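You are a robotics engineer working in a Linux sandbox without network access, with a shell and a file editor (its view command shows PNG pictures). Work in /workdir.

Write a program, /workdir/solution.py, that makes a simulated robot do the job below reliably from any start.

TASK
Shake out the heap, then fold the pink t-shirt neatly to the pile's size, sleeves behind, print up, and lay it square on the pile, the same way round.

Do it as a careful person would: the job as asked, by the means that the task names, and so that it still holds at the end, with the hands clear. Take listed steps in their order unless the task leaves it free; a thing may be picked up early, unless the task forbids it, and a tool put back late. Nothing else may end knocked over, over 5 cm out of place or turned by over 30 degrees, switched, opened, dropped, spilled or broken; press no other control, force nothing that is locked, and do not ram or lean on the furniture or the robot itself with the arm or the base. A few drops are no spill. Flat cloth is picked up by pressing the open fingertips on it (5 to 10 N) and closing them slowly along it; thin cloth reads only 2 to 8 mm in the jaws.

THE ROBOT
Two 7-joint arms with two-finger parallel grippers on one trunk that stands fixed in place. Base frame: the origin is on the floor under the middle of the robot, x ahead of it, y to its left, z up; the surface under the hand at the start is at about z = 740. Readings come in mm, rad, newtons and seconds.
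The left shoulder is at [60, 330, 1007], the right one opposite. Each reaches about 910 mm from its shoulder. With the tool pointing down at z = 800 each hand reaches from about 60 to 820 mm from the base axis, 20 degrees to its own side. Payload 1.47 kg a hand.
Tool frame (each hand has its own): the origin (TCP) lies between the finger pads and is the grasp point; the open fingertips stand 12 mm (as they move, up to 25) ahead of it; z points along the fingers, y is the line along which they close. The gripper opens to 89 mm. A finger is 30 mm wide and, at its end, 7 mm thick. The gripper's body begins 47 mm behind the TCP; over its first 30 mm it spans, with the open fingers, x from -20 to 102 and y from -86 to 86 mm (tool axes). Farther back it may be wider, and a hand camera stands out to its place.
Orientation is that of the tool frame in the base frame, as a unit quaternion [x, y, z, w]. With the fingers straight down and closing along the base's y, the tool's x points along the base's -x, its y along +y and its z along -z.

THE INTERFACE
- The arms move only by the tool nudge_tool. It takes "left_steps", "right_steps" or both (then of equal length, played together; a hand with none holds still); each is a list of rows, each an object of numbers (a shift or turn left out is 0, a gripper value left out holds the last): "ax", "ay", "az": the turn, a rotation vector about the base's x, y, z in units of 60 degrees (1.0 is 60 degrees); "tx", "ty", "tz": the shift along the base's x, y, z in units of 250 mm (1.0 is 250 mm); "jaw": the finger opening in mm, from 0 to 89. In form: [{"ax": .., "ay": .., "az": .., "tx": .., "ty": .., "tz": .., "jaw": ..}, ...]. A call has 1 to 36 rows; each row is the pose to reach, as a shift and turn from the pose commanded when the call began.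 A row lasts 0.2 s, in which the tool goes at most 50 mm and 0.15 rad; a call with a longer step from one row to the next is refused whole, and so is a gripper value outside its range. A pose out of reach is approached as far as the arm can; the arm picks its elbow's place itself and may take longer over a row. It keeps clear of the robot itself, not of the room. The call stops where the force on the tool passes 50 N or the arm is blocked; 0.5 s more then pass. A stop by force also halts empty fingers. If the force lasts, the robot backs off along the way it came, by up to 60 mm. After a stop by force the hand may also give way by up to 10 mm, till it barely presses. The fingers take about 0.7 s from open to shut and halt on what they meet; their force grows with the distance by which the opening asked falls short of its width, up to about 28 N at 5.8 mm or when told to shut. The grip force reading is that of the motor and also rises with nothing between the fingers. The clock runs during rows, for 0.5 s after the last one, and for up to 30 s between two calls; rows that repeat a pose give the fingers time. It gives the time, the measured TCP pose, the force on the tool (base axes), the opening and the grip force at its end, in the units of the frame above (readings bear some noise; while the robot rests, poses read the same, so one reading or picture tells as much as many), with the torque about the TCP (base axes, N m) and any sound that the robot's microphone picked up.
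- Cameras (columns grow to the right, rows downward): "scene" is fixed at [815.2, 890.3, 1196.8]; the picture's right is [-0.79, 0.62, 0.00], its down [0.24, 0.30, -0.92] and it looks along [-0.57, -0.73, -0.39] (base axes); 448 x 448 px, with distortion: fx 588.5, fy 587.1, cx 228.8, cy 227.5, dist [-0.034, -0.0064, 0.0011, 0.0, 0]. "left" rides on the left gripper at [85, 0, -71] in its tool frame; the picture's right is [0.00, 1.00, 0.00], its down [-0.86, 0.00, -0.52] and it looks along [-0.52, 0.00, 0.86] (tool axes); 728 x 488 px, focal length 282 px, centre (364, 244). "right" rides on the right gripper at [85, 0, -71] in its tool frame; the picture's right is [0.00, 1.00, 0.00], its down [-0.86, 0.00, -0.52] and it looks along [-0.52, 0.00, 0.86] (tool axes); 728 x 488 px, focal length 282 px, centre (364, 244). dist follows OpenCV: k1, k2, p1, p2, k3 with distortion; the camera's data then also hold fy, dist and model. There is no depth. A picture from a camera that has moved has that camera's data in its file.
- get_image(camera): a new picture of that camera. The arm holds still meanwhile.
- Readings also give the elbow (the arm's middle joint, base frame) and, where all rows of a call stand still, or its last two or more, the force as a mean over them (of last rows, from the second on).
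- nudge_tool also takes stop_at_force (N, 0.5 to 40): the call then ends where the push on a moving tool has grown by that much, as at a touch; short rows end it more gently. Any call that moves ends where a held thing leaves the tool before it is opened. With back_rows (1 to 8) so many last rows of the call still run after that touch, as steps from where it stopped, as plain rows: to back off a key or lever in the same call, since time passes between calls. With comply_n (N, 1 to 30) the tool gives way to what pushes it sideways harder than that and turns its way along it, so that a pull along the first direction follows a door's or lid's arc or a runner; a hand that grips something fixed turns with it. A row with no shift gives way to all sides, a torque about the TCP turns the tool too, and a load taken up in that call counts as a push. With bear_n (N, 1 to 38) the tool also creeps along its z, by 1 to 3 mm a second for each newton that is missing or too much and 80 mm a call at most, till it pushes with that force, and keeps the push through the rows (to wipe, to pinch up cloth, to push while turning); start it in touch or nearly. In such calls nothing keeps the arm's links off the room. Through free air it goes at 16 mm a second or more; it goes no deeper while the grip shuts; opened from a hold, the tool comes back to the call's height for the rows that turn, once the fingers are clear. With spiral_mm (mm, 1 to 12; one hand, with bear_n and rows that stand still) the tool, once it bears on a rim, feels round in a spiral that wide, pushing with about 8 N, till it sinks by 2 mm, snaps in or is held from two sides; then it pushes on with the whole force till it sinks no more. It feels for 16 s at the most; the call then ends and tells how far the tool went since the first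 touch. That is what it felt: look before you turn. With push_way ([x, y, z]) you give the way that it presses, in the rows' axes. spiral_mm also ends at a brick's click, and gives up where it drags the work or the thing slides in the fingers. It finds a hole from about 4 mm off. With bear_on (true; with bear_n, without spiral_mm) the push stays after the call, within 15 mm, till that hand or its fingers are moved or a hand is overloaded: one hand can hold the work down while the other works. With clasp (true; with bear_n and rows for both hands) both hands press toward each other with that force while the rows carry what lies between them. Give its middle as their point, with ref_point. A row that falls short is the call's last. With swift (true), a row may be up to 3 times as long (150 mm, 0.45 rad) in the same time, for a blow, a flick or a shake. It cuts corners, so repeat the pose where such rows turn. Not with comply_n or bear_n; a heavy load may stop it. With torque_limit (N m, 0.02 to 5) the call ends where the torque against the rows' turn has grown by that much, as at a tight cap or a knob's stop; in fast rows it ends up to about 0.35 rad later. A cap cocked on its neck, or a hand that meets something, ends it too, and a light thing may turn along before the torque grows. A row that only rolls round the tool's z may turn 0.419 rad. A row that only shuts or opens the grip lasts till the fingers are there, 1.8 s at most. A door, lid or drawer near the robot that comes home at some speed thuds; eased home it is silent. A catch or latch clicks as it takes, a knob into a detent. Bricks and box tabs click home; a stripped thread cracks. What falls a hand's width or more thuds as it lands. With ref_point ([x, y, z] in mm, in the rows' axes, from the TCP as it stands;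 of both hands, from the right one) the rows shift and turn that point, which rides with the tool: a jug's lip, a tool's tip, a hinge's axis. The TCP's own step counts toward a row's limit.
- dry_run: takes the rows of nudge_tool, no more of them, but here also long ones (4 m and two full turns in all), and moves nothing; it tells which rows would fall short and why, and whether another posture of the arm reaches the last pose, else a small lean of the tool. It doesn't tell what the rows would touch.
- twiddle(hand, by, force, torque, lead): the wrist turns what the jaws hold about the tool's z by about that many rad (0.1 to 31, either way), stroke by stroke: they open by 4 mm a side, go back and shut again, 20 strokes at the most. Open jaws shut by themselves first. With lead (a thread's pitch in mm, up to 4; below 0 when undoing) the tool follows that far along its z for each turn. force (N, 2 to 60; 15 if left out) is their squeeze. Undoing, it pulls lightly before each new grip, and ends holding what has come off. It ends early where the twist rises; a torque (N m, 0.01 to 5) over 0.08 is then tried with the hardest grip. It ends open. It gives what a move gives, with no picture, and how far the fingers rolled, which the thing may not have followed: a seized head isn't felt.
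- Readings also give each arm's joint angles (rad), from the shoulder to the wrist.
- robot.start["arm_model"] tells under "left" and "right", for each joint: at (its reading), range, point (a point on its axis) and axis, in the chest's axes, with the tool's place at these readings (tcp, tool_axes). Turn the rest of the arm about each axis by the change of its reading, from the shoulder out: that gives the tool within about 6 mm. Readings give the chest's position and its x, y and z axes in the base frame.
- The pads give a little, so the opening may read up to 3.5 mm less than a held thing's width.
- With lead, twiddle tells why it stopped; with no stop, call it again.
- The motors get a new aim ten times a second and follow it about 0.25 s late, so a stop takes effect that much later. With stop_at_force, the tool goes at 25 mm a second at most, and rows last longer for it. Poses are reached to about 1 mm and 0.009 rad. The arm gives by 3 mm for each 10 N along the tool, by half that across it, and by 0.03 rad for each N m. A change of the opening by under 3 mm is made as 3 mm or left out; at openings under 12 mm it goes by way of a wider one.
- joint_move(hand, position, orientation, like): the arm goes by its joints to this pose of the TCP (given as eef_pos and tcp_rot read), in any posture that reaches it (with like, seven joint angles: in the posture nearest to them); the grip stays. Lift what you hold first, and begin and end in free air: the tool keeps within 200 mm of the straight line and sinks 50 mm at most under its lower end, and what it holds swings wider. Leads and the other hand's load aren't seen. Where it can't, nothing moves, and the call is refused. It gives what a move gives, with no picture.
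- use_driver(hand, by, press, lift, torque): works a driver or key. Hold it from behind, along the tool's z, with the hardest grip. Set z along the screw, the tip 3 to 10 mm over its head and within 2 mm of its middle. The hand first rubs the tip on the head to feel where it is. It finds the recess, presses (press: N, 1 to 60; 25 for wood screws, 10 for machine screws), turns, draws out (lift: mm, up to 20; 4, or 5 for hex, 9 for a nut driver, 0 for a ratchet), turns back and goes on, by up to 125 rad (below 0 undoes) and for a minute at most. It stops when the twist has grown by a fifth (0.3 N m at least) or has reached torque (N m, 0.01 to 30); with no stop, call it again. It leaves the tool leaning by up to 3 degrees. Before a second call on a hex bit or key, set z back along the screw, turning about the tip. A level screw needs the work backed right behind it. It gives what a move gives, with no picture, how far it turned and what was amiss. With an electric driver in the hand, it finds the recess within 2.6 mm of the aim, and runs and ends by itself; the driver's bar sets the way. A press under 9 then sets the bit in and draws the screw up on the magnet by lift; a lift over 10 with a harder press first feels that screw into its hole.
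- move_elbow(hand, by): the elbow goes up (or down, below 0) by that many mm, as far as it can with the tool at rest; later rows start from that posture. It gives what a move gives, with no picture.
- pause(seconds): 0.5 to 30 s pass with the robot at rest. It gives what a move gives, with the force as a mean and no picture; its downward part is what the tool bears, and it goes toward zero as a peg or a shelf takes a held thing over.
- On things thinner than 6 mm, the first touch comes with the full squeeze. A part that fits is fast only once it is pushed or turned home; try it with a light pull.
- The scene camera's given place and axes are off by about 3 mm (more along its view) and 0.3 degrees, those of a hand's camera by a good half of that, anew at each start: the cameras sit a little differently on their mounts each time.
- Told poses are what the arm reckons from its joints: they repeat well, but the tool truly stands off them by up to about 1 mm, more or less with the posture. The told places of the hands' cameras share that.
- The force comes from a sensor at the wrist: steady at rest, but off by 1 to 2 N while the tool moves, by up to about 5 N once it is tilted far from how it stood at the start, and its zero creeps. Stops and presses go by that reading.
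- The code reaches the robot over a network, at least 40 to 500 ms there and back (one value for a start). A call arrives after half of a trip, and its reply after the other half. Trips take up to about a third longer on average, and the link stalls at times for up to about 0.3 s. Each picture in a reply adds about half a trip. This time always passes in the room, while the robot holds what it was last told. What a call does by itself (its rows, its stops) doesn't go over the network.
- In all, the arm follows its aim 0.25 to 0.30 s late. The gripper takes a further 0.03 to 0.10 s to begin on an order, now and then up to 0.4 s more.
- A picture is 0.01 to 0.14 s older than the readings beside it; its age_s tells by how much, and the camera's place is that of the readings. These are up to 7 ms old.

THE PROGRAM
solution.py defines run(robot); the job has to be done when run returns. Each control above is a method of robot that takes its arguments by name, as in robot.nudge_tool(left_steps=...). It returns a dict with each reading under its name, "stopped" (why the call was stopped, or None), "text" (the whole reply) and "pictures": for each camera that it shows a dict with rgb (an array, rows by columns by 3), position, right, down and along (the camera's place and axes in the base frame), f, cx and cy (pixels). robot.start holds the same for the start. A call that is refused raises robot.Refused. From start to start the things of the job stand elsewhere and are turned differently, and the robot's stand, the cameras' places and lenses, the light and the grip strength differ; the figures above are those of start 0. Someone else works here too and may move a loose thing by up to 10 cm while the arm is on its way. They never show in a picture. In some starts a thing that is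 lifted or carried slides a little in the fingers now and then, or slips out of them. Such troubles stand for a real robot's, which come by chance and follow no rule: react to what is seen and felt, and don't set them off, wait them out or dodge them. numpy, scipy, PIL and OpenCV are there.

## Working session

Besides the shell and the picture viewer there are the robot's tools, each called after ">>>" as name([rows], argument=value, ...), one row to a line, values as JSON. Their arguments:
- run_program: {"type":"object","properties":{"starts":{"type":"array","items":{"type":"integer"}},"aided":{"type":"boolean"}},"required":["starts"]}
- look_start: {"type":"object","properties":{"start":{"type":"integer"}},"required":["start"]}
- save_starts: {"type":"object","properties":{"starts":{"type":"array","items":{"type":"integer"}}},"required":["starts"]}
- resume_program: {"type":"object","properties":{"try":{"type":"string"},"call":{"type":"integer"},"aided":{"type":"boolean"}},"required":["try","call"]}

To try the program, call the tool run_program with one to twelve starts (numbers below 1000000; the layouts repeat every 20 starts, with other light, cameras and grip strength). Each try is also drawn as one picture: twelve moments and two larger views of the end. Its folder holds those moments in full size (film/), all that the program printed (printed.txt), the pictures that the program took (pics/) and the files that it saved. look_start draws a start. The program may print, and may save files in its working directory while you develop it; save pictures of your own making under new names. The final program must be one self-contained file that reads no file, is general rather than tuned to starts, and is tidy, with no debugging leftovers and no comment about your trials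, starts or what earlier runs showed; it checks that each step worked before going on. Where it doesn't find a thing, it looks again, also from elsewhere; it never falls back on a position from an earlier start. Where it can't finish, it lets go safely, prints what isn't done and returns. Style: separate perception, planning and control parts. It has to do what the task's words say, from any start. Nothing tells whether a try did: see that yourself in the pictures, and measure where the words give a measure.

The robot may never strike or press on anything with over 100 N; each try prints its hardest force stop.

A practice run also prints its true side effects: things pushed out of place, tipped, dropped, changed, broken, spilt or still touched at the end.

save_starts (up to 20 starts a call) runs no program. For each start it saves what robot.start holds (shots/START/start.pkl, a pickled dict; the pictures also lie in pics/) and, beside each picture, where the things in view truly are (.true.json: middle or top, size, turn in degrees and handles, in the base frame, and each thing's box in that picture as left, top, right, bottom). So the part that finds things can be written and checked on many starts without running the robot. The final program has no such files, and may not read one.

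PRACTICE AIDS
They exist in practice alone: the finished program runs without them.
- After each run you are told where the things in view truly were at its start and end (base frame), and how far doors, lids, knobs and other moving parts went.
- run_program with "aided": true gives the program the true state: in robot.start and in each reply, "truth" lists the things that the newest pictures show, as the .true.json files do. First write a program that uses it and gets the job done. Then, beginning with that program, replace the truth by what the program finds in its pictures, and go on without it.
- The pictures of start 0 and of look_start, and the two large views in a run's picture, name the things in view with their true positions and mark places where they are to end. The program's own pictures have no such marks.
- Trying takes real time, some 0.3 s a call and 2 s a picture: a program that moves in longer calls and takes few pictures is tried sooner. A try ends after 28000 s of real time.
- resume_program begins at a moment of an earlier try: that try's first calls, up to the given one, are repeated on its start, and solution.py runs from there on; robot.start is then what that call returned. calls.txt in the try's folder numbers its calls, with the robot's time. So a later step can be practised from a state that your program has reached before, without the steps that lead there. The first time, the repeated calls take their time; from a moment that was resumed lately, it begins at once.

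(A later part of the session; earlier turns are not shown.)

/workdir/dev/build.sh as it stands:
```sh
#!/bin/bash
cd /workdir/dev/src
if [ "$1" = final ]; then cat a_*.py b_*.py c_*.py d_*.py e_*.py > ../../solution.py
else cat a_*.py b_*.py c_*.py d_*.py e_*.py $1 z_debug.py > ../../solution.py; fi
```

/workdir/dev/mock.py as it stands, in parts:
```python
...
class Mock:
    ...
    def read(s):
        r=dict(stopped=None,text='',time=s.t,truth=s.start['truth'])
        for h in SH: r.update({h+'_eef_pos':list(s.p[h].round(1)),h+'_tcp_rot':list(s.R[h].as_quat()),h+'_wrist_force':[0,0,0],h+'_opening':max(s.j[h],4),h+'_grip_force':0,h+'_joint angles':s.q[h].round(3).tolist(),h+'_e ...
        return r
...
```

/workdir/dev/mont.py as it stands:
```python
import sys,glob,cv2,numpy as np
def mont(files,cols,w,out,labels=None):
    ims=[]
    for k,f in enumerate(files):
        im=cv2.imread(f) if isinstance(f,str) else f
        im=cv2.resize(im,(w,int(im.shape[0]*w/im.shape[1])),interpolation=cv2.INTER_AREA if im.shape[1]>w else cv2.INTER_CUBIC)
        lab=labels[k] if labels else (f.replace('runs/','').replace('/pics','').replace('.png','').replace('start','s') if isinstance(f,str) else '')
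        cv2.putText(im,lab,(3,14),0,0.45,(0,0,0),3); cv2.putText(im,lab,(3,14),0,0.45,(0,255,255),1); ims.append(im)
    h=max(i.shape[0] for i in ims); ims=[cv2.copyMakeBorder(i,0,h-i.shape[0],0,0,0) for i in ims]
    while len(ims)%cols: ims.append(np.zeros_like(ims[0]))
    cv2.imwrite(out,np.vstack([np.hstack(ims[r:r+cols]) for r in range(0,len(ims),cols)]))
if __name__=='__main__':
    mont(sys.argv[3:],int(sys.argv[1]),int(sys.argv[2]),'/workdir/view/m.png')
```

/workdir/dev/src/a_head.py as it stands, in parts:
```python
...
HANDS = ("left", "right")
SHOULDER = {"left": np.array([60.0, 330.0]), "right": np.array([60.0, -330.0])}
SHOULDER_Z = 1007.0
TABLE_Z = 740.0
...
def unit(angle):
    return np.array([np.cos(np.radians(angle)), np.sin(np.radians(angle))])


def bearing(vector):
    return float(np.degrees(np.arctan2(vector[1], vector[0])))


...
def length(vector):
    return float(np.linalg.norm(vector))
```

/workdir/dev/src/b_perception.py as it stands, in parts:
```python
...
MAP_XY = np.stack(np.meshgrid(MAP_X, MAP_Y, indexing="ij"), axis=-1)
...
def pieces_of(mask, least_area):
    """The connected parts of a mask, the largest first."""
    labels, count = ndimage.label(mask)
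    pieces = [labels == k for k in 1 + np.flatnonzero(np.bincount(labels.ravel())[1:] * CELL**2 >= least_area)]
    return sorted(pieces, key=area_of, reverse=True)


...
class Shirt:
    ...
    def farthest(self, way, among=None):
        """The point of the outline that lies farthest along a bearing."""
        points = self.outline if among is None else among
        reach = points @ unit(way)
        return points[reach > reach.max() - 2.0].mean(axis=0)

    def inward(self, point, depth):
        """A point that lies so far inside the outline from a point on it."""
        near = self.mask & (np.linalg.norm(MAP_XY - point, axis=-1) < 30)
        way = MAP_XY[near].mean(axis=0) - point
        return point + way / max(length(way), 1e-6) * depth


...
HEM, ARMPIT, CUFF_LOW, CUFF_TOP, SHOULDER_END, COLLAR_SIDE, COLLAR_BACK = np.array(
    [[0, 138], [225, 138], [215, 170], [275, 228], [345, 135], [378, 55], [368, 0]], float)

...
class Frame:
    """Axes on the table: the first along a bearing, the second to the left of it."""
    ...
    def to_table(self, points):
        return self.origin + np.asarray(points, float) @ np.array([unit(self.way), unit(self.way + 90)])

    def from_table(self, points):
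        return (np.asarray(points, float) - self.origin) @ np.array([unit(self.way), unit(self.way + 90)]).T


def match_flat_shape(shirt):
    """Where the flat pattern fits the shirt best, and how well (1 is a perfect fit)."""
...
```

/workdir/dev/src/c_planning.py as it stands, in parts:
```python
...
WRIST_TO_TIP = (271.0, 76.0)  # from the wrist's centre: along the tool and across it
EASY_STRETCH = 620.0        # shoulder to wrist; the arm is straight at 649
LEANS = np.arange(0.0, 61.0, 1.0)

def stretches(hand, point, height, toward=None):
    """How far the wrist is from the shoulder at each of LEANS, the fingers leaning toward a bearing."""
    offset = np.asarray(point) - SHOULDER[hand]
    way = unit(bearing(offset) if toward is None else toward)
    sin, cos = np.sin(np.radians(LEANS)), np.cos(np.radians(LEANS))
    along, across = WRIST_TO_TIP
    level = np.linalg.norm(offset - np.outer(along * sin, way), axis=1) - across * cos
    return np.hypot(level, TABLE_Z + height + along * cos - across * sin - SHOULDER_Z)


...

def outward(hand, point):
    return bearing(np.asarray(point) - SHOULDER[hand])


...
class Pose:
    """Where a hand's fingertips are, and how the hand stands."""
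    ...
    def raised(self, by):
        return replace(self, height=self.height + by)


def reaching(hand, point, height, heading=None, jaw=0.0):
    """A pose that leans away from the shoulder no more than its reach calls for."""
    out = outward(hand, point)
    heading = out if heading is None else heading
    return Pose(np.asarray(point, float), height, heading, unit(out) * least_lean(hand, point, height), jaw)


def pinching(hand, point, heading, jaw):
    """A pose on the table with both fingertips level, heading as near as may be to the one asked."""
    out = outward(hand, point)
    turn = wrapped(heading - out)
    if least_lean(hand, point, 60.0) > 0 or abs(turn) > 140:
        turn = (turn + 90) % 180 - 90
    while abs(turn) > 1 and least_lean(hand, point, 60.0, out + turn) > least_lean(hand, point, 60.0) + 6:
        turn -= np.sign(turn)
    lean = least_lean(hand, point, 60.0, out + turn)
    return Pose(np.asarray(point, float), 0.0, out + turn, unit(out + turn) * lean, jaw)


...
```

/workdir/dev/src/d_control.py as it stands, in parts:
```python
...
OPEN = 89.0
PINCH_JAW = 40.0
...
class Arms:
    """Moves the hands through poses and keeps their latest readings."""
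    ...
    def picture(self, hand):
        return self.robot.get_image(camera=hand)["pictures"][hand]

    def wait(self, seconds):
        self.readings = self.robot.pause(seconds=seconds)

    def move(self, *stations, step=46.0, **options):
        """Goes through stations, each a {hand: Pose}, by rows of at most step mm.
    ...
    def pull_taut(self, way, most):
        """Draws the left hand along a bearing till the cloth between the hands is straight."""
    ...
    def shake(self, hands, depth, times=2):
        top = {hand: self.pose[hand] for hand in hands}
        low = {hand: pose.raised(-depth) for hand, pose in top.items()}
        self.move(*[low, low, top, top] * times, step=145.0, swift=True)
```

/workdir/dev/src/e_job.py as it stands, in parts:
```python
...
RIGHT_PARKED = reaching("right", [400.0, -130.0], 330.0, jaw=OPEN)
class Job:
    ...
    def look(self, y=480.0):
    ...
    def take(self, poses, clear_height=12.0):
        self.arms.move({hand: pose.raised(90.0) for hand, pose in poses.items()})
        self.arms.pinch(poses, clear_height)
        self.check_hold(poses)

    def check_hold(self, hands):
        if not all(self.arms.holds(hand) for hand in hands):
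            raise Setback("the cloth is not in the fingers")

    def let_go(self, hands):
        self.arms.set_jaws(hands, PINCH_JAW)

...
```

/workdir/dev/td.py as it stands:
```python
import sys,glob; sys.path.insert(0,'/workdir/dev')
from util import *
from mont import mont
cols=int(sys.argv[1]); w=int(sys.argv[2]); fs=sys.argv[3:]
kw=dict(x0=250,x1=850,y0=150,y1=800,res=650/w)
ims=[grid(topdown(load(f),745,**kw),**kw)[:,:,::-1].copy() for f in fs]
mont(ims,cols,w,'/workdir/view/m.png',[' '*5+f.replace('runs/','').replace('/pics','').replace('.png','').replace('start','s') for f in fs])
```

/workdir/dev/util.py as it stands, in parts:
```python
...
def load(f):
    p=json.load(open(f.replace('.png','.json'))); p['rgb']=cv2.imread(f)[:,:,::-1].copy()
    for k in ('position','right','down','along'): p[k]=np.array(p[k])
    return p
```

View /workdir/view/m.png

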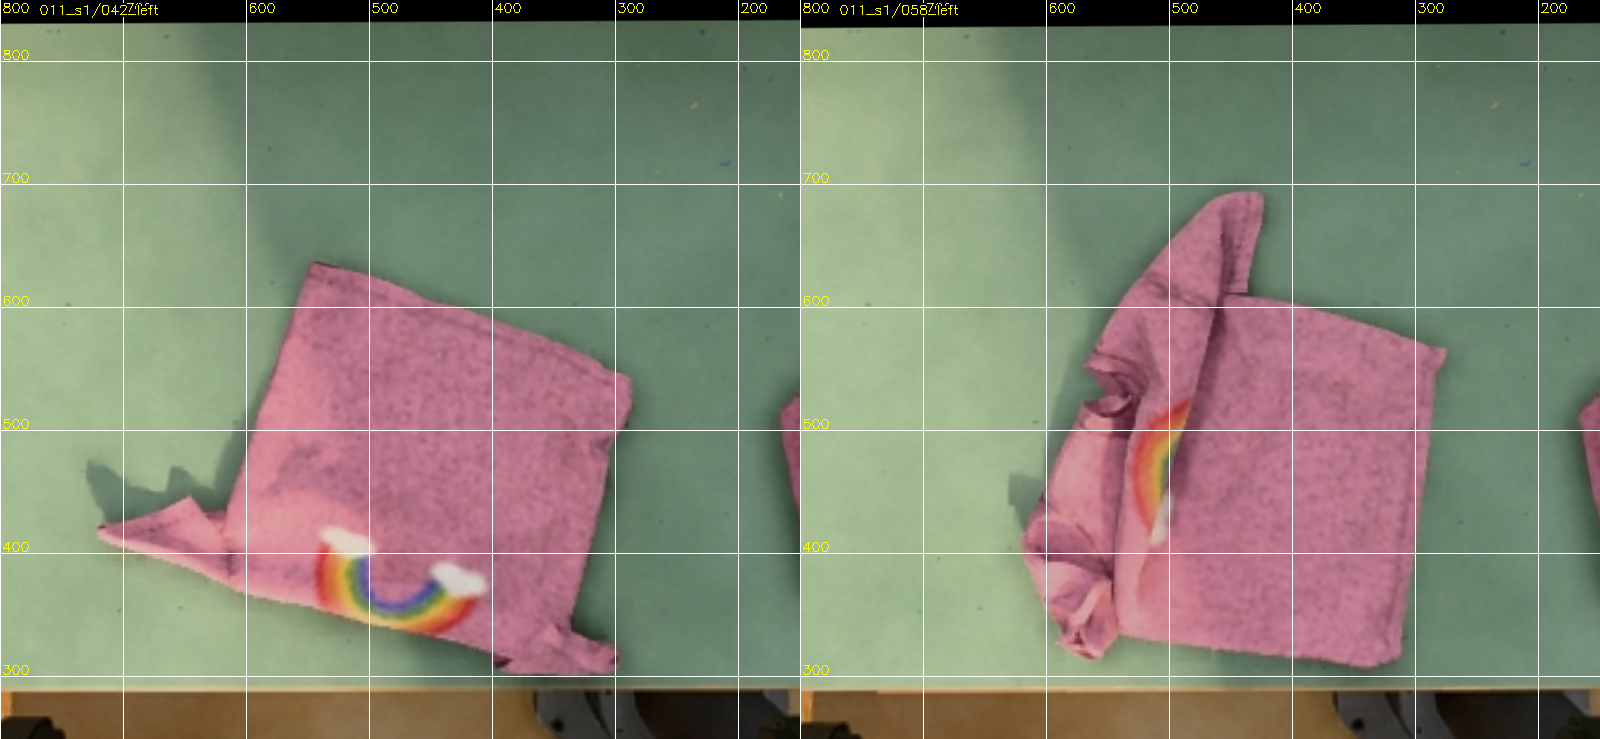

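```bash
cd /workdir; python3 - <<'EOF'
import pickle
s=pickle.load(open('shots/0/start.pkl','rb'))
for h in ('left','right'):
    m=s['arm_model'][h]
    js=m['joints'] if isinstance(m,dict) and 'joints' in m else m
    print(h,[j['range'] for j in js] if isinstance(js,list) else m.keys())
EOF
cat > dev/src/x0.py <<'EOF'

def find_pile_mask(view):
    pieces = pieces_of(view.cloth, 15000)
    return min(pieces, key=lambda p: MAP_XY[p][:, 1].mean())

def pinch(self, poses, clear_height=12.0):
    self.move({hand: pose.raised(clear_height + 0.25 * length(pose.lean)) for hand, pose in poses.items()})
    for hand, pose in poses.items():
        self.move({hand: pose.raised(-12.0)}, stop_at_force=5.0)
    self.move(*[{hand: replace(self.pose[hand].raised(-1.7 + 0.3 * k), jaw=pose.jaw * share) for hand, pose in poses.items()}
                for k, share in enumerate((1.0, 0.7, 0.4, 0.0))])
Arms.pinch = pinch
EOF
cat > dev/src/x1.py <<'EOF'

def run(robot):
    job = Job(robot)
    arms = job.arms
    rp, lp = np.array([616.0, 303.0]), np.array([685.0, 475.0])
    way = bearing(lp - rp); width = length(lp - rp)
    poses = {"right": pinching("right", rp, way, PINCH_JAW), "left": pinching("left", lp, way, PINCH_JAW)}
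    job.take(poses, 15.0)
    def hold(fr, h):
        t = fr.way + 90 - way
        return {"right": reaching("right", fr.origin, h, poses["right"].heading + t),
                "left": reaching("left", fr.to_table([0, width]), h, poses["left"].heading + t)}
    F = Frame(np.array([325.0, 345.0]), -15.0)
    at = lambda u, h: hold(Frame(F.to_table([u, 0]), F.way), h)
    arms.move({hand: arms.pose[hand].raised(60.0) for hand in HANDS}, at(150, 260), at(80, 460))
    job.check_hold(HANDS)
    arms.shake(HANDS, 90.0)
    arms.move(at(-30, 385), at(-30, 385), at(-30, 385), at(230, 125), at(200, 125), at(150, 112), at(25, 22), step=30.0)
    job.check_hold(HANDS)
    job.let_go(HANDS)
    job.look()
EOF
cat dev/src/x0.py dev/src/x1.py > dev/src/xx.py; dev/build.sh xx.py
```

```text
left dict_keys(['at', 'range', 'point', 'axis', 'slides', 'tcp', 'tool_axes'])
right dict_keys(['at', 'range', 'point', 'axis', 'slides', 'tcp', 'tool_axes'])
```

>>> resume_program(try="009_start1", call=40, aided=true)

```text
start 1: the program ran to its end; ended at 157 s after 11 calls; force stops 0; side effects: none; picture: runs/012_start1/film.png
truly, at the start (base frame, mm): pink t-shirt middle [517.0, 373.0, 765.0], its own corners (two of the hem, then the upper outer ends) [[538.0, 396.0, 741.0], [536.0, 476.0, 741.0], [567.0, 437.0, 745.0], [488.0, 319.0, 748.0]], the middle of its top edge [615.0, 417.0, 742.0], 25% lying open; folded pink t-shirt middle [455.0, 70.0, 770.0], turned -81.0 degrees; folded pink t-shirt middle [459.0, 79.0, 750.0], turned -84.0 degrees
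truly, at the end (base frame, mm): pink t-shirt middle [422.0, 406.0, 752.0], its own corners (two of the hem, then the upper outer ends) [[306.0, 283.0, 743.0], [383.0, 544.0, 751.0], [511.0, 558.0, 752.0], [373.0, 250.0, 763.0]], the middle of its top edge [406.0, 432.0, 758.0], 40% lying open; folded pink t-shirt middle [455.0, 70.0, 770.0], turned -81.0 degrees; folded pink t-shirt middle [459.0, 79.0, 750.0], turned -84.0 degrees
```

```bash
cd /workdir; R=$(ls -d runs/012*); cut -c1-250 $R/log.txt | sed 's/q\[[^]]*\]//g'; python3 dev/td.py 1 800 $(ls $R/pics/*left.png | tail -1)
```

```text
#1 t=126.4 r=4 take | L12 [684,475,856] F[0.0,0.1,0.3] j40.0  | R12 [610,288,848] F[0.1,0.0,0.5] j40.3 
#2 t=127.6 r=5 take/pinch | L2 [684,475,780] F[0.2,-0.5,0.0] j40.0  | R2 [610,288,784] F[0.5,-0.3,0.4] j40.3 
#3 t=129.3 r=9 take/pinch | R1 [611,288,771] F[0.2,-0.2,1.8] j40.3 
#4 t=130.9 r=9 take/pinch | L1 [685,475,768] F[0.8,0.3,2.6] j40.0 
#5 t=138.0 r=59 take/pinch | L4 [684,476,769] F[-0.8,0.0,4.3] j6.8  | R4 [611,288,771] F[0.7,0.3,3.0] j2.3 
#6 t=142.0 r=31  | L13 [450,503,1222] F[-0.2,-0.4,0.4] j3.6  | R13 [395,310,1218] F[0.3,-0.2,0.3] j2.0 
#7 t=144.4 r=19 shake | L8 [450,503,1222] F[0.2,-0.2,0.2] j3.6  | R8 [395,310,1218] F[0.3,0.3,-0.2] j2.0 
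#8 t=151.0 r=49  | L29 [397,518,784] F[0.5,-0.3,0.9] j3.6  | R29 [347,336,785] F[0.5,0.0,0.3] j2.0 
#9 t=152.2 r=8 let_go/set_jaws | L1 [397,518,784] F[0.2,0.0,0.7] j39.6  | R1 [348,336,786] F[0.2,-0.1,0.4] j40.0 
#10 t=156.5 r=10 look | L14 [499,481,1238] F[0.0,0.0,0.8] j88.4  | R14 [400,-130,1094] F[0.4,0.0,0.2] j88.7 
#11 t=156.5 r=2 look PIC1 left {'own_corners': [[306.0, 283.0, 743.0], [383.0, 544.0, 751.0], [511.0, 558.0, 752.0], [373.0, 250.0, 763.0]], 'neck': [406.0, 432.0, 758.0], 'lies_open': 0.4, 'top_z': 787.0}
```

View /workdir/view/m.png

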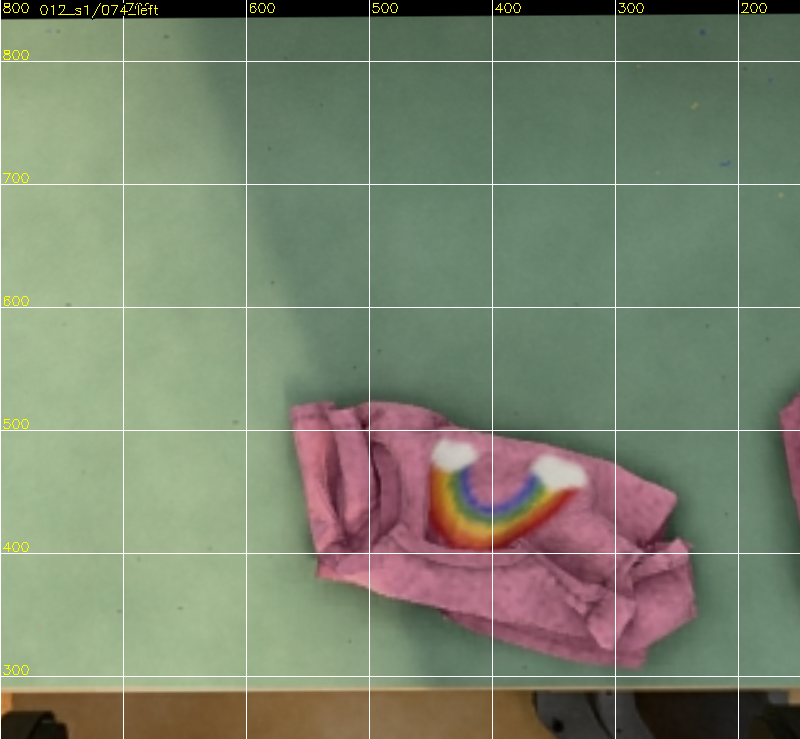

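```bash
cd /workdir; python3 - <<'EOF'
import pickle,re
s=pickle.load(open('shots/0/start.pkl','rb'))
print(s['arm_model']['left']['range'], s['arm_model']['right']['range'])
p='dev/src/b_perception.py'; t=open(p).read()
t=t.replace("[[0, 138], [225, 138], [215, 170], [275, 228], [345, 135], [378, 55], [368, 0]]","[[0, 136], [225, 140], [228, 187], [288, 205], [325, 130], [378, 43], [371, 0]]")
open(p,'w').write(t)
EOF
cat >> dev/src/x0.py <<'EOF'

class Hold:
    def __init__(self, job, rp, lp, final_way=70.0, jaw=PINCH_JAW, clear=15.0):
        way = bearing(lp - rp)
        self.way = way + 360 if way < -100 else way
        self.width = length(lp - rp)
        turn = final_way - self.way
        self.poses = {}
        for hand, p in (("right", rp), ("left", lp)):
            opts = [pinching(hand, p, way + k, jaw) for k in (0, 180)]
            self.poses[hand] = min(opts, key=lambda q: abs(q.heading - outward(hand, p)) + abs(q.heading + turn - (55 if hand == "right" else 30)))
        print(self.poses)
        self.frame = Frame(rp, self.way - 90)
        job.take(self.poses, clear)
    def at(self, fr, h, u=0.0):
        t = fr.way + 90 - self.way
        return {"right": reaching("right", fr.to_table([u, 0]), h, self.poses["right"].heading + t),
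                "left": reaching("left", fr.to_table([u, self.width]), h, self.poses["left"].heading + t)}

def mid(a, b):
    return Frame((a.origin + b.origin) / 2, (a.way + b.way) / 2)

def near_tip(shirt, p, way, r=60):
    o = shirt.outline
    return shirt.farthest(way, o[np.linalg.norm(o - p, axis=1) < r])
EOF
cat > dev/src/x1.py <<'EOF'

def run(robot):
    job = Job(robot)
    arms = job.arms
    shirt = job.look()
    F, fit = match_flat_shape(shirt)
    H = Hold(job, shirt.inward(shirt.farthest(F.way - 135), 14), shirt.inward(shirt.farthest(F.way + 135), 14), -15.0)
    end = Frame(np.array([325.0, 325.0]), -105.0)
    arms.move(H.at(H.frame, 60), H.at(mid(H.frame, end), 300), H.at(end, 330, -115), H.at(end, 130, -115), H.at(end, 15))
    job.check_hold(HANDS); job.let_go(HANDS)
    shirt = job.look()
    near, far = near_tip(shirt, end.origin, end.way - 45), near_tip(shirt, end.to_table([0, H.width]), end.way + 45)
    print(near, far)
    H = Hold(job, shirt.inward(far, 14), shirt.inward(near, 14))
    m = Frame(np.array([400.0, 290.0]), -20.0)
    arms.move(H.at(H.frame, 60), H.at(mid(H.frame, m), 280), H.at(m, 490))
    job.check_hold(HANDS)
    H.width = arms.pull_taut(70, 60) - 14
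    print("width", H.width)
    arms.move(H.at(m, 490))
    arms.shake(HANDS, 100.0)
    end = Frame(np.array([325.0, 355.0]), -20.0)
    arms.move(H.at(end, 425, 430), H.at(end, 425, 430), H.at(end, 15), step=40.0)
    job.check_hold(HANDS); job.let_go(HANDS)
    shirt = job.look()
    F, fit = match_flat_shape(shirt)
    print(F, fit)
    loc = F.from_table(shirt.outline)
    band = loc[np.abs(loc[:, 0] - 181) < 6]
    H = Hold(job, F.to_table([181, band[:, 1].min() + 12]), F.to_table([181, band[:, 1].max() - 12]), 87.0)
    end = Frame(np.array([315.0, 295.0]), -3.0)
    arms.move(H.at(H.frame, 40), H.at(H.frame, 250), H.at(end, 235, 290), H.at(end, 235, 290), H.at(end, 18), step=35.0)
    job.check_hold(HANDS); job.let_go(HANDS)
    shirt = job.look()
EOF
cat dev/src/x0.py dev/src/x1.py > dev/src/xx.py; dev/build.sh xx.py
```

```text
[[-3.05433, 3.05433], [-2.02458, 2.05949], [-3.05433, 3.05433], [-0.05236, 3.15905], [-3.05433, 3.05433], [-1.65806, 3.10669], [-3.05433, 3.05433]] [[-3.05433, 3.05433], [-2.02458, 2.05949], [-3.05433, 3.05433], [-0.05236, 3.15905], [-3.05433, 3.05433], [-1.65806, 3.10669], [-3.05433, 3.05433]]
```

>>> resume_program(try="009_start1", call=40, aided=true)

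```text
start 1: the program ran to its end; ended at 225 s after 33 calls; force stops 0; side effects: none; picture: runs/013_start1/film.png
truly, at the start (base frame, mm): pink t-shirt middle [517.0, 373.0, 765.0], its own corners (two of the hem, then the upper outer ends) [[538.0, 396.0, 741.0], [536.0, 476.0, 741.0], [567.0, 437.0, 745.0], [488.0, 319.0, 748.0]], the middle of its top edge [615.0, 417.0, 742.0], 25% lying open; folded pink t-shirt middle [455.0, 70.0, 770.0], turned -81.0 degrees; folded pink t-shirt middle [459.0, 79.0, 750.0], turned -84.0 degrees
truly, at the end (base frame, mm): pink t-shirt middle [397.0, 423.0, 748.0], its own corners (two of the hem, then the upper outer ends) [[484.0, 571.0, 742.0], [460.0, 306.0, 741.0], [434.0, 284.0, 764.0], [400.0, 590.0, 744.0]], the middle of its top edge [492.0, 409.0, 742.0], 48% lying open; folded pink t-shirt middle [455.0, 70.0, 770.0], turned -81.0 degrees; folded pink t-shirt middle [459.0, 79.0, 750.0], turned -84.0 degrees
```

```bash
cd /workdir; R=$(ls -d runs/013*); cut -c1-210 $R/log.txt | sed 's/q\[[^]]*\]//g' | grep -v pinch; python3 dev/td.py 3 640 $(ls $R/pics/*left.png | tail -3)
```

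```text
#1 t=123.6 r=1 look | L2 [499,480,1241] F[0.1,0.0,0.0] j88.7  | R2 [400,-129,1094] F[0.2,0.0,0.3] j88.7 
#2 t=123.6 r=2 look PIC1 left {'own_corners': [[300.0, 365.0, 757.0], [378.0, 624.0, 751.0], [655.0, 580.0, 744.0], [542.0, 218.0, 742.0]], 'neck': [691.0, 381.0, 743.0], 'lies_open': 0.9, 'top_z': 773.0}
{'right': Pose(point=array([301.39707884, 362.9083724 ]), height=0.0, heading=71.44785886627885, lean=array([2.86350779, 8.53231054]), jaw=40.0), 'left': Pose(point=array([384.14105586, 609.45818447]), height=0
#3 t=127.4 r=4 __init__/take | L13 [384,610,855] F[0.1,0.1,0.6] j40.0  | R13 [300,360,853] F[0.1,0.1,0.2] j40.0 
#8 t=150.5 r=47  | L27 [576,257,779] F[-0.4,-0.3,0.4] j2.9  | R27 [324,324,779] F[0.3,-0.1,0.5] j2.9 
#9 t=151.9 r=7 let_go/set_jaws | L1 [576,257,779] F[0.0,-0.2,0.4] j40.0  | R1 [324,324,779] F[0.3,-0.2,0.4] j39.6 
#10 t=156.4 r=9 look | L15 [500,478,1240] F[0.2,-0.3,0.7] j88.4  | R15 [400,-130,1094] F[0.3,-0.1,0.2] j88.4 
#11 t=156.4 r=2 look PIC2 left {'own_corners': [[320.0, 319.0, 772.0], [585.0, 252.0, 760.0], [656.0, 392.0, 744.0], [329.0, 478.0, 741.0]], 'neck': [498.0, 352.0, 742.0], 'lies_open': 0.47, 'top_z': 797.0}
[311.5 309. ] [587.  237.5]
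{'right': Pose(point=array([580.346911  , 249.81813325]), height=0.0, heading=np.float64(13.545153783523105), lean=array([24.30464111,  5.85528997]), jaw=40.0), 'left': Pose(point=array([323.62754566, 315.99447
#12 t=159.6 r=3 __init__/take | L11 [322,315,854] F[-0.2,0.2,0.5] j39.2  | R11 [570,248,852] F[0.0,0.0,-0.2] j39.6 
#17 t=175.2 r=25  | L18 [489,538,1254] F[-0.4,-1.1,-0.1] j3.2  | R18 [392,276,1249] F[0.8,0.5,0.2] j3.2 
#18 t=176.9 r=10 pull_taut | L2 [494,554,1253] F[-0.9,-2.6,0.4] j3.2 
width 267.89827035729826
#19 t=177.7 r=4  | L1 [490,542,1255] F[0.2,-0.8,0.2] j3.2  | R1 [392,277,1248] F[0.8,0.9,-0.1] j3.2 
#20 t=180.5 r=16 shake | L8 [490,542,1255] F[0.0,-0.8,0.2] j3.2  | R8 [391,276,1248] F[0.5,0.6,0.3] j3.2 
#21 t=186.9 r=36  | L25 [417,607,779] F[0.3,-0.8,0.5] j3.2  | R25 [323,351,779] F[0.6,-0.1,0.3] j2.9 
#22 t=188.9 r=9 let_go/set_jaws | L1 [417,607,779] F[0.4,-0.4,0.6] j40.0  | R1 [323,351,778] F[0.5,-0.1,0.2] j40.0 
#23 t=193.6 r=11 look | L19 [500,481,1240] F[0.2,-0.3,0.5] j88.7  | R19 [399,-131,1093] F[0.5,-0.5,0.2] j88.7 
#24 t=193.6 r=2 look PIC3 left {'own_corners': [[426.0, 599.0, 770.0], [309.0, 350.0, 764.0], [591.0, 254.0, 756.0], [685.0, 562.0, 756.0]], 'neck': [672.0, 355.0, 743.0], 'lies_open': 0.84, 'top_z': 771.0}
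Frame(origin=array([340.98098232, 480.74253229]), way=342.0) 0.9079489191335091
{'right': Pose(point=array([473.28379487, 302.20041645]), height=0.0, heading=71.99999999999997, lean=array([ 4.32623792, 13.31479123]), jaw=40.0), 'left': Pose(point=array([553.63648454, 549.50056664]), height
#25 t=196.9 r=4 __init__/take | L11 [555,550,855] F[0.1,-0.5,0.9] j39.6  | R11 [470,297,853] F[0.2,-0.1,0.3] j40.0 
#30 t=219.1 r=94  | L24 [330,554,781] F[0.0,-0.3,0.4] j3.6  | R24 [315,295,782] F[7.6,-0.7,0.3] j3.2 
#31 t=221.1 r=16 let_go/set_jaws | L1 [329,554,781] F[0.0,-0.4,0.6] j39.6  | R1 [315,295,782] F[0.0,-0.1,0.3] j40.0 
#32 t=224.8 r=8 look | L15 [500,480,1239] F[0.1,0.1,0.9] j88.7  | R15 [399,-130,1094] F[0.5,-0.1,0.1] j88.7 
#33 t=224.8 r=2 look PIC4 left {'own_corners': [[484.0, 571.0, 742.0], [460.0, 306.0, 741.0], [434.0, 284.0, 764.0], [400.0, 590.0, 744.0]], 'neck': [492.0, 409.0, 742.0], 'lies_open': 0.48, 'top_z': 775.0}
```

View /workdir/view/m.png

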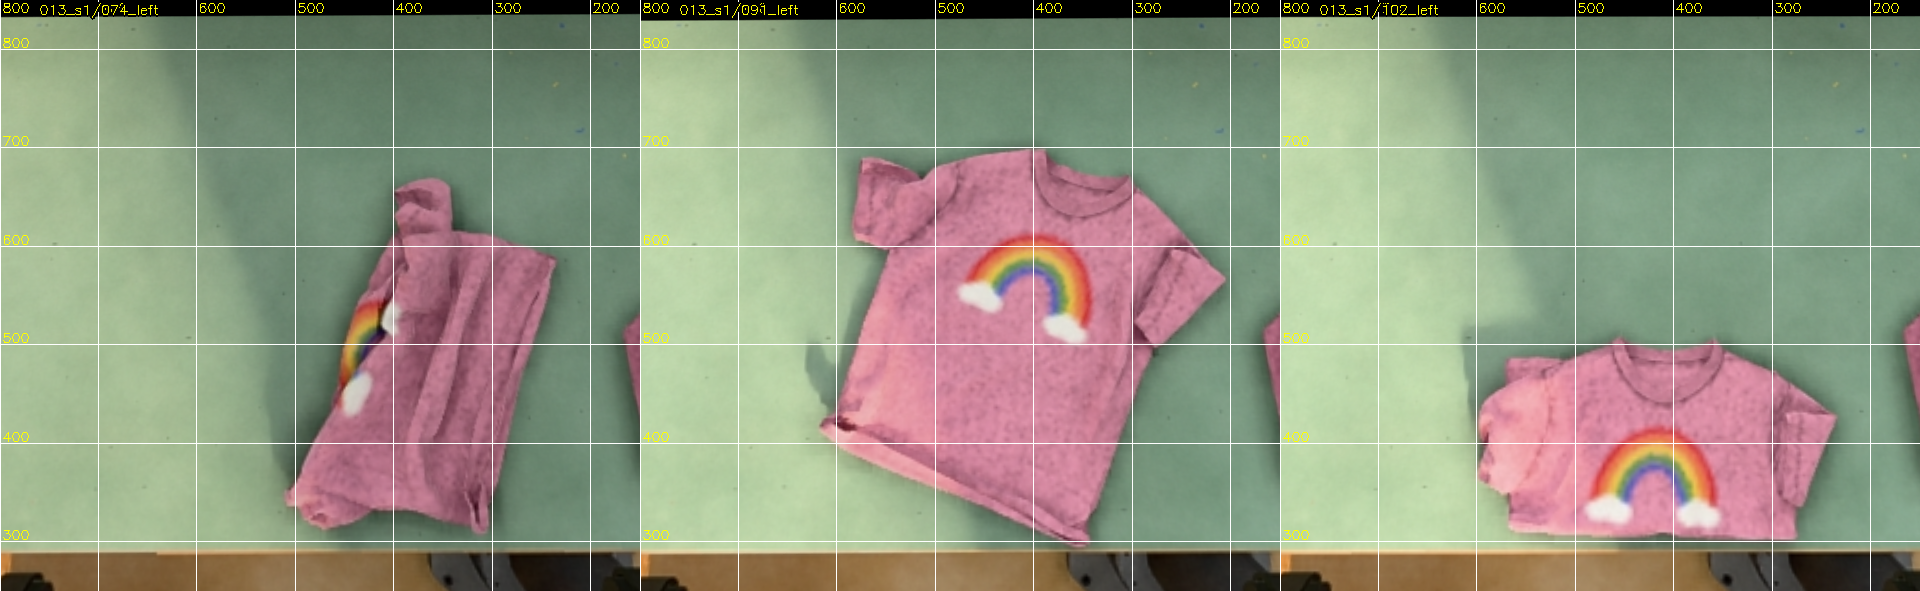

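```bash
cd /workdir; cat > dev/src/x1.py <<'EOF'

def run(robot):
    job = Job(robot)
    arms = job.arms
    rp, lp = np.array([324.0, 324.0]), np.array([464.0, 322.0])
    poses = {"right": Pose(rp, 0.0, 180.0, np.array([12.0, 0.0]), 50.0), "left": Pose(lp, 0.0, 0.0, np.array([-15.0, 0.0]), 50.0)}
    job.take(poses, 22.0)
    G = Frame(np.array([455.0, 70.0]), 9.0)
    def at(v, h):
        return {"right": Pose(G.to_table([-79, v]), 41 + h, 189.0, unit(9) * 12, 0.0),
                "left": Pose(G.to_table([61, v]), 41 + h, 9.0, unit(9) * -5, 0.0)}
    arms.move({h: arms.pose[h].raised(50) for h in HANDS}, {h: replace(arms.pose[h].raised(360), point=arms.pose[h].point + [0, 40]) for h in HANDS}, step=35.0)
    print([arms.readings[h + "_opening"] for h in HANDS])
    arms.picture("scene")
    arms.move(at(-55, 325), step=35.0)
    arms.wait(1.0)
    arms.picture("scene")
    arms.move(at(88, 172), at(88, 172), step=25.0)
    arms.picture("scene")
    arms.move(at(-88, 25), step=25.0)
    arms.picture("scene")
    job.let_go(HANDS)
    arms.move({h: arms.pose[h].raised(80) for h in HANDS})
    arms.move({"right": RIGHT_PARKED, "left": Pose(np.array([460.0, 70.0]), 330.0, 0.0, np.array([20.0, 0.0]), OPEN)})
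    arms.picture("left")
    arms.picture("scene")
EOF
cat dev/src/x0.py dev/src/x1.py > dev/src/xx.py; dev/build.sh xx.py; tail -3 runs/013_start1/calls.txt
```

```text
71 221.1 s nudge_tool
72 224.8 s nudge_tool
73 224.8 s get_image
```

>>> resume_program(try="013_start1", call=72, aided=true)

```text
start 1: the program ran to its end; ended at 240 s after 6 calls; force stops 0; side effects: tee is still touched; picture: runs/014_start1/film.png
truly, at the start (base frame, mm): pink t-shirt middle [517.0, 373.0, 765.0], its own corners (two of the hem, then the upper outer ends) [[538.0, 396.0, 741.0], [536.0, 476.0, 741.0], [567.0, 437.0, 745.0], [488.0, 319.0, 748.0]], the middle of its top edge [615.0, 417.0, 742.0], 25% lying open; folded pink t-shirt middle [455.0, 70.0, 770.0], turned -81.0 degrees; folded pink t-shirt middle [459.0, 79.0, 750.0], turned -84.0 degrees
truly, at the end (base frame, mm): pink t-shirt middle [400.0, 367.0, 839.0], its own corners (two of the hem, then the upper outer ends) [[491.0, 431.0, 742.0], [458.0, 339.0, 921.0], [409.0, 304.0, 833.0], [436.0, 500.0, 747.0]], the middle of its top edge [491.0, 350.0, 866.0], 24% lying open; folded pink t-shirt middle [455.0, 70.0, 770.0], turned -81.0 degrees; folded pink t-shirt middle [459.0, 79.0, 750.0], turned -84.0 degrees
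CRASH Setback('a move was stopped: None')
```

```bash
cd /workdir; R=$(ls -d runs/014*); cut -c1-250 $R/log.txt | sed 's/q\[[^]]*\]//g'; python3 dev/mont.py 3 640 $R/pics/*scene.png $R/pics/*left.png
```

```text
#1 t=230.1 r=5 take | L21 [470,322,853] F[-0.2,-0.7,0.4] j49.7  | R21 [320,324,854] F[0.3,-0.1,0.4] j48.8 
#2 t=231.3 r=3 take/pinch | L2 [469,323,789] F[0.0,-0.4,0.4] j49.7  | R2 [320,324,789] F[0.2,-0.2,0.1] j48.8 
#3 t=233.2 r=9 take/pinch | R1 [319,325,769] F[0.3,-0.1,2.2] j48.8 
#4 t=235.1 r=14 take/pinch | L1 [470,322,769] F[0.3,-0.8,2.4] j50.0 
#5 t=237.9 r=23 take/pinch | L4 [470,323,771] F[0.2,0.3,7.6] j7.2  | R4 [320,325,771] F[0.0,-0.5,4.4] j6.8 
#6 t=239.7 r=20  | L11 [469,340,955] F[0.0,-0.4,-0.5] j6.8  | R11 [320,340,949] F[0.6,-0.4,-0.2] j6.8  TEXT ['right hand out of reach, approached as far as the arm can: row 6 (row 6: th
Traceback (most recent call last):
  File "solution.py", line 704, in run
    _run(_Spy(robot))
    ~~~~^^^^^^^^^^^^^
  File "solution.py", line 658, in run
    arms.move({h: arms.pose[h].raised(50) for h in HANDS}, {h: replace(arms.pose[h].raised(360), point=arms.pose[h].point + [0, 40]) for h in HANDS}, step=35.0)
    ~~~~~~~~~^^^^^^^^^^^^^^^^^^^^^^^^^^^^^^^^^^^^^^^^^^^^^^^^^^^^^^^^^^^^^^^^^^^^^^^^^^^^^^^^^^^^^^^^^^^^^^^^^^^^^^^^^^^^^^^^^^^^^^^^^^^^^^^^^^^^^^^^^^^^^^^^^^^
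  File "solution.py", line 410, in move
    raise Setback("a move was stopped: " + str(self.readings["stopped"]))
<run_path>.Setback: a move was stopped: None[ WARN:0@0.018] global loadsave.cpp:275 findDecoder imread_('runs/014_start1/pics/*scene.png'): can't open/read file: check file path/integrity
Traceback (most recent call last):
  File "/workdir/dev/mont.py", line 13, in <module>
    mont(sys.argv[3:],int(sys.argv[1]),int(sys.argv[2]),'/workdir/view/m.png')
    ~~~~^^^^^^^^^^^^^^^^^^^^^^^^^^^^^^^^^^^^^^^^^^^^^^^^^^^^^^^^^^^^^^^^^^^^^^
  File "/workdir/dev/mont.py", line 6, in mont
    im=cv2.resize(im,(w,int(im.shape[0]*w/im.shape[1])),interpolation=cv2.INTER_AREA if im.shape[1]>w else cv2.INTER_CUBIC)
                            ^^^^^^^^
AttributeError: 'NoneType' object has no attribute 'shape'
```

View /workdir/view/m.png

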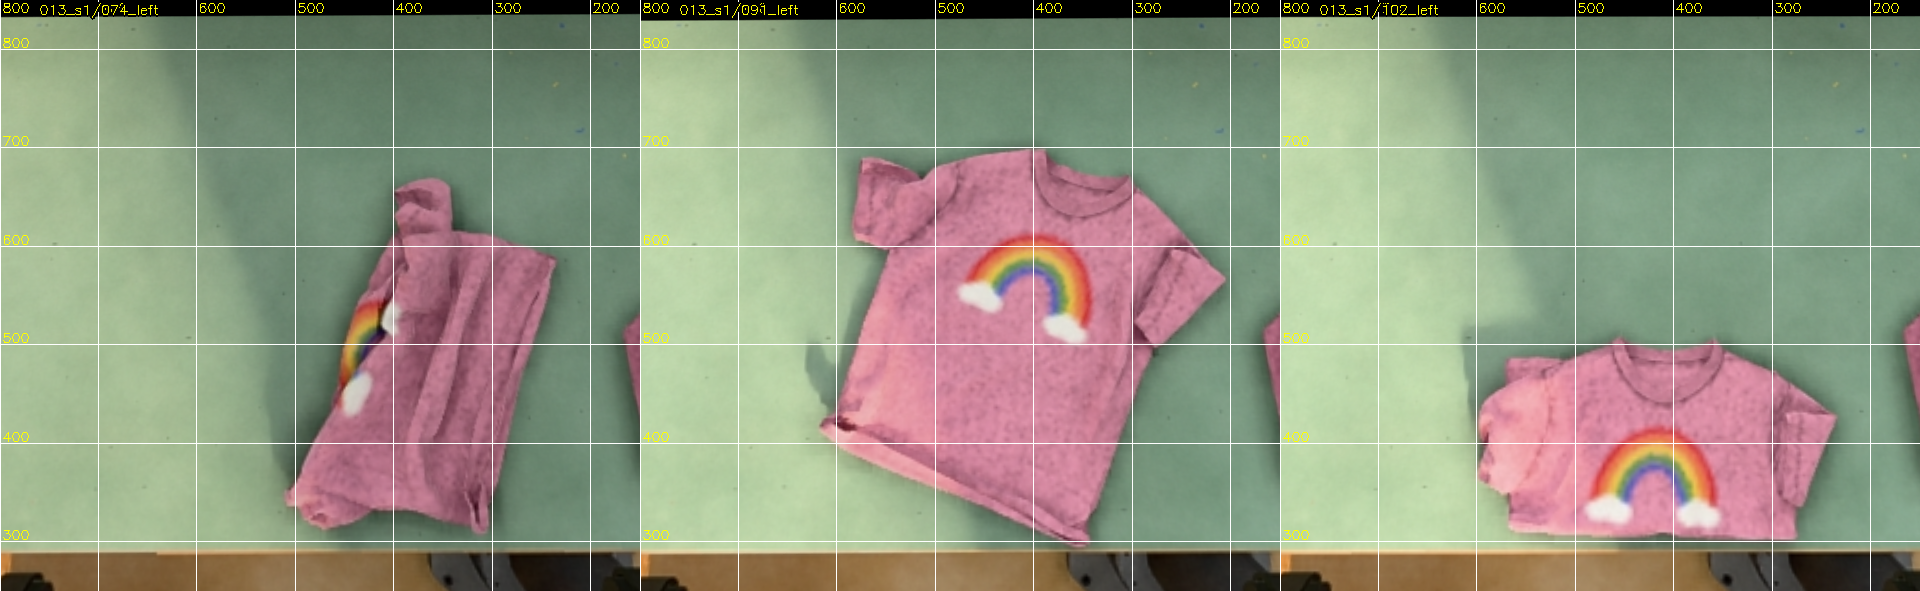

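```bash
cd /workdir; python3 - <<'EOF'
p='dev/src/c_planning.py'; t=open(p).read()
a=t.index("def stretches("); b=t.index("def outward(")
t=t[:a]+'''def stretches(hand, point, height, toward=None, tilt=(0.0, 0.0)):
    """How far the wrist is from the shoulder when the fingers lean by each of LEANS, on top of a tilt."""
    offset = np.append(np.asarray(point) - SHOULDER[hand], TABLE_Z + height - SHOULDER_Z)
    leans = np.radians(np.outer(LEANS, unit(bearing(offset) if toward is None else toward)) + tilt)
    angles = np.linalg.norm(leans, axis=1, keepdims=True)
    fingers = np.hstack([leans * np.sinc(angles / np.pi), -np.cos(angles)])
    along = fingers @ offset
    return np.hypot(along - WRIST_TO_TIP[0], np.sqrt(offset @ offset - along**2) - WRIST_TO_TIP[1])


def least_lean(hand, point, height, toward=None, tilt=(0.0, 0.0)):
    stretch = stretches(hand, point, height, toward, tilt)
    return float(LEANS[np.argmax(stretch <= max(EASY_STRETCH, stretch.min()))])


'''+t[b:]
a=t.index("def reaching("); b=t.index("def pinching(")
t=t[:a]+'''def reaching(hand, point, height, heading=None, jaw=0.0, tilt=(0.0, 0.0)):
    """A pose that leans away from the shoulder no more than its reach calls for."""
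    out = outward(hand, point)
    lean = unit(out) * least_lean(hand, point, height, tilt=tilt) + tilt
    return Pose(np.asarray(point, float), height, out if heading is None else heading, lean, jaw)


'''+t[b:]
open(p,'w').write(t)
EOF
cat > dev/src/x1.py <<'EOF'

def run(robot):
    job = Job(robot)
    arms = job.arms
    rp, lp = np.array([324.0, 324.0]), np.array([464.0, 322.0])
    poses = {"right": Pose(rp, 0.0, 180.0, np.array([12.0, 0.0]), 50.0), "left": Pose(lp, 0.0, 0.0, np.array([-15.0, 0.0]), 50.0)}
    job.take(poses, 22.0)
    G0 = Frame(np.array([403.0, 411.0]), 0.0)
    G = Frame(np.array([455.0, 70.0]), 9.0)
    def at(v, h, G=G):
        return {"right": reaching("right", G.to_table([-79, v]), 41 + h, G.way + 180, 0.0, unit(G.way) * 12),
                "left": reaching("left", G.to_table([61, v]), 41 + h, G.way, 0.0, unit(G.way) * -12)}
    arms.move(at(-88, 10, G0), at(-70, 140, G0), at(-90, 320, G0), step=35.0)
    print([arms.readings[h + "_opening"] for h in HANDS])
    arms.picture("scene")
    arms.move(at(-55, 325), step=35.0)
    arms.wait(1.0)
    arms.picture("scene")
    arms.move(at(88, 172), at(88, 172), step=25.0)
    arms.picture("scene")
    arms.move(at(-88, 25), step=25.0)
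    arms.picture("scene")
    job.let_go(HANDS)
    arms.move({h: arms.pose[h].raised(80) for h in HANDS})
    arms.move({"right": reaching("right", [300.0, -200.0], 250.0, 90.0, OPEN)}, {"left": Pose(np.array([460.0, 70.0]), 330.0, 0.0, np.array([20.0, 0.0]), OPEN)})
    arms.picture("left")
    arms.picture("scene")
EOF
cat dev/src/x0.py dev/src/x1.py > dev/src/xx.py; dev/build.sh xx.py
```

```text
(no output)
```

>>> resume_program(try="013_start1", call=72, aided=true)

```text
start 1: the program ran to its end; ended at 261 s after 19 calls; force stops 0; side effects: none; picture: runs/015_start1/film.png
truly, at the start (base frame, mm): pink t-shirt middle [517.0, 373.0, 765.0], its own corners (two of the hem, then the upper outer ends) [[538.0, 396.0, 741.0], [536.0, 476.0, 741.0], [567.0, 437.0, 745.0], [488.0, 319.0, 748.0]], the middle of its top edge [615.0, 417.0, 742.0], 25% lying open; folded pink t-shirt middle [455.0, 70.0, 770.0], turned -81.0 degrees; folded pink t-shirt middle [459.0, 79.0, 750.0], turned -84.0 degrees
truly, at the end (base frame, mm): pink t-shirt middle [453.0, 46.0, 793.0], its own corners (two of the hem, then the upper outer ends) [[519.0, 74.0, 782.0], [527.0, -18.0, 770.0], [460.0, 41.0, 783.0], [481.0, 49.0, 782.0]], the middle of its top edge [545.0, 59.0, 783.0], 29% lying open; folded pink t-shirt middle [455.0, 70.0, 770.0], turned -81.0 degrees; folded pink t-shirt middle [459.0, 79.0, 750.0], turned -84.0 degrees
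```

```bash
cd /workdir; R=$(ls -d runs/015*); cut -c1-330 $R/log.txt | sed 's/q\[[^]]*\]//g' | grep -v pinch; python3 dev/mont.py 3 640 $R/pics/*scene.png $R/pics/*left.png
```

```text
#1 t=230.1 r=7 take | L21 [470,322,853] F[-0.2,-0.7,0.4] j49.7  | R21 [320,324,854] F[0.3,-0.1,0.4] j48.8 
#6 t=241.7 r=32  | L12 [468,321,1124] F[-0.3,-1.0,0.2] j6.5  | R12 [316,314,1124] F[0.6,-0.6,0.5] j6.5 
[6.5, 6.5]
#7 t=241.7 r=2  PIC1 scene {'own_corners': [[464.0, 298.0, 863.0], [457.0, 321.0, 1093.0], [401.0, 287.0, 1007.0], [415.0, 349.0, 806.0]], 'neck': [486.0, 339.0, 1031.0], 'lies_open': 0.11, 'top_z': 1123.0}
#8 t=245.3 r=22  | L10 [526,29,1130] F[-0.3,-0.9,0.2] j6.5  | R10 [381,3,1129] F[0.3,-0.2,0.2] j5.9 
#9 t=246.9 r=9 wait | L0 [526,29,1130] F[-0.3,-0.5,-0.2] j6.5  | R0 [381,3,1129] F[0.5,-0.3,0.0] j5.9 
#10 t=246.9 r=2  PIC2 scene {'own_corners': [[534.0, 9.0, 867.0], [519.0, 24.0, 1098.0], [469.0, -17.0, 1010.0], [483.0, 47.0, 808.0]], 'neck': [547.0, 45.0, 1036.0], 'lies_open': 0.11, 'top_z': 1126.0}
#11 t=250.5 r=26  | L10 [506,167,976] F[-0.2,-0.5,0.0] j6.5  | R10 [358,143,978] F[0.5,-0.1,0.3] j5.9 
#12 t=250.5 r=2  PIC3 scene {'own_corners': [[519.0, 75.0, 782.0], [496.0, 165.0, 944.0], [446.0, 126.0, 857.0], [481.0, 49.0, 782.0]], 'neck': [519.0, 197.0, 885.0], 'lies_open': 0.18, 'top_z': 974.0}
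#13 t=253.3 r=27  | L10 [534,-6,829] F[0.1,0.2,0.9] j6.5  | R10 [386,-31,830] F[0.3,-0.1,0.5] j5.9 
#14 t=253.3 r=2  PIC4 scene {'own_corners': [[519.0, 74.0, 782.0], [523.0, -9.0, 797.0], [458.0, 42.0, 783.0], [481.0, 49.0, 782.0]], 'neck': [543.0, 60.0, 782.0], 'lies_open': 0.27, 'top_z': 839.0}
#15 t=254.7 r=11 let_go/set_jaws | L1 [534,-7,829] F[0.1,0.0,0.4] j39.6  | R1 [386,-31,829] F[0.2,-0.2,0.7] j40.0 
#16 t=255.7 r=5  | L2 [533,-6,908] F[-0.6,0.1,0.1] j39.6  | R2 [386,-31,909] F[0.1,-0.1,0.7] j40.0 
#17 t=260.4 r=5  | L20 [452,70,1092] F[0.1,-0.8,0.9] j88.7  | R20 [300,-201,1014] F[0.3,-0.1,0.4] j88.4 
#18 t=260.4 r=2  PIC5 left {'own_corners': [[519.0, 74.0, 782.0], [527.0, -18.0, 770.0], [460.0, 41.0, 783.0], [481.0, 49.0, 782.0]], 'neck': [545.0, 59.0, 783.0], 'lies_open': 0.29, 'top_z': 838.0}
#19 t=260.4 r=1  PIC6 scene {'own_corners': [[519.0, 74.0, 782.0], [527.0, -18.0, 770.0], [460.0, 41.0, 783.0], [481.0, 49.0, 782.0]], 'neck': [545.0, 59.0, 783.0], 'lies_open': 0.29, 'top_z': 838.0}
```

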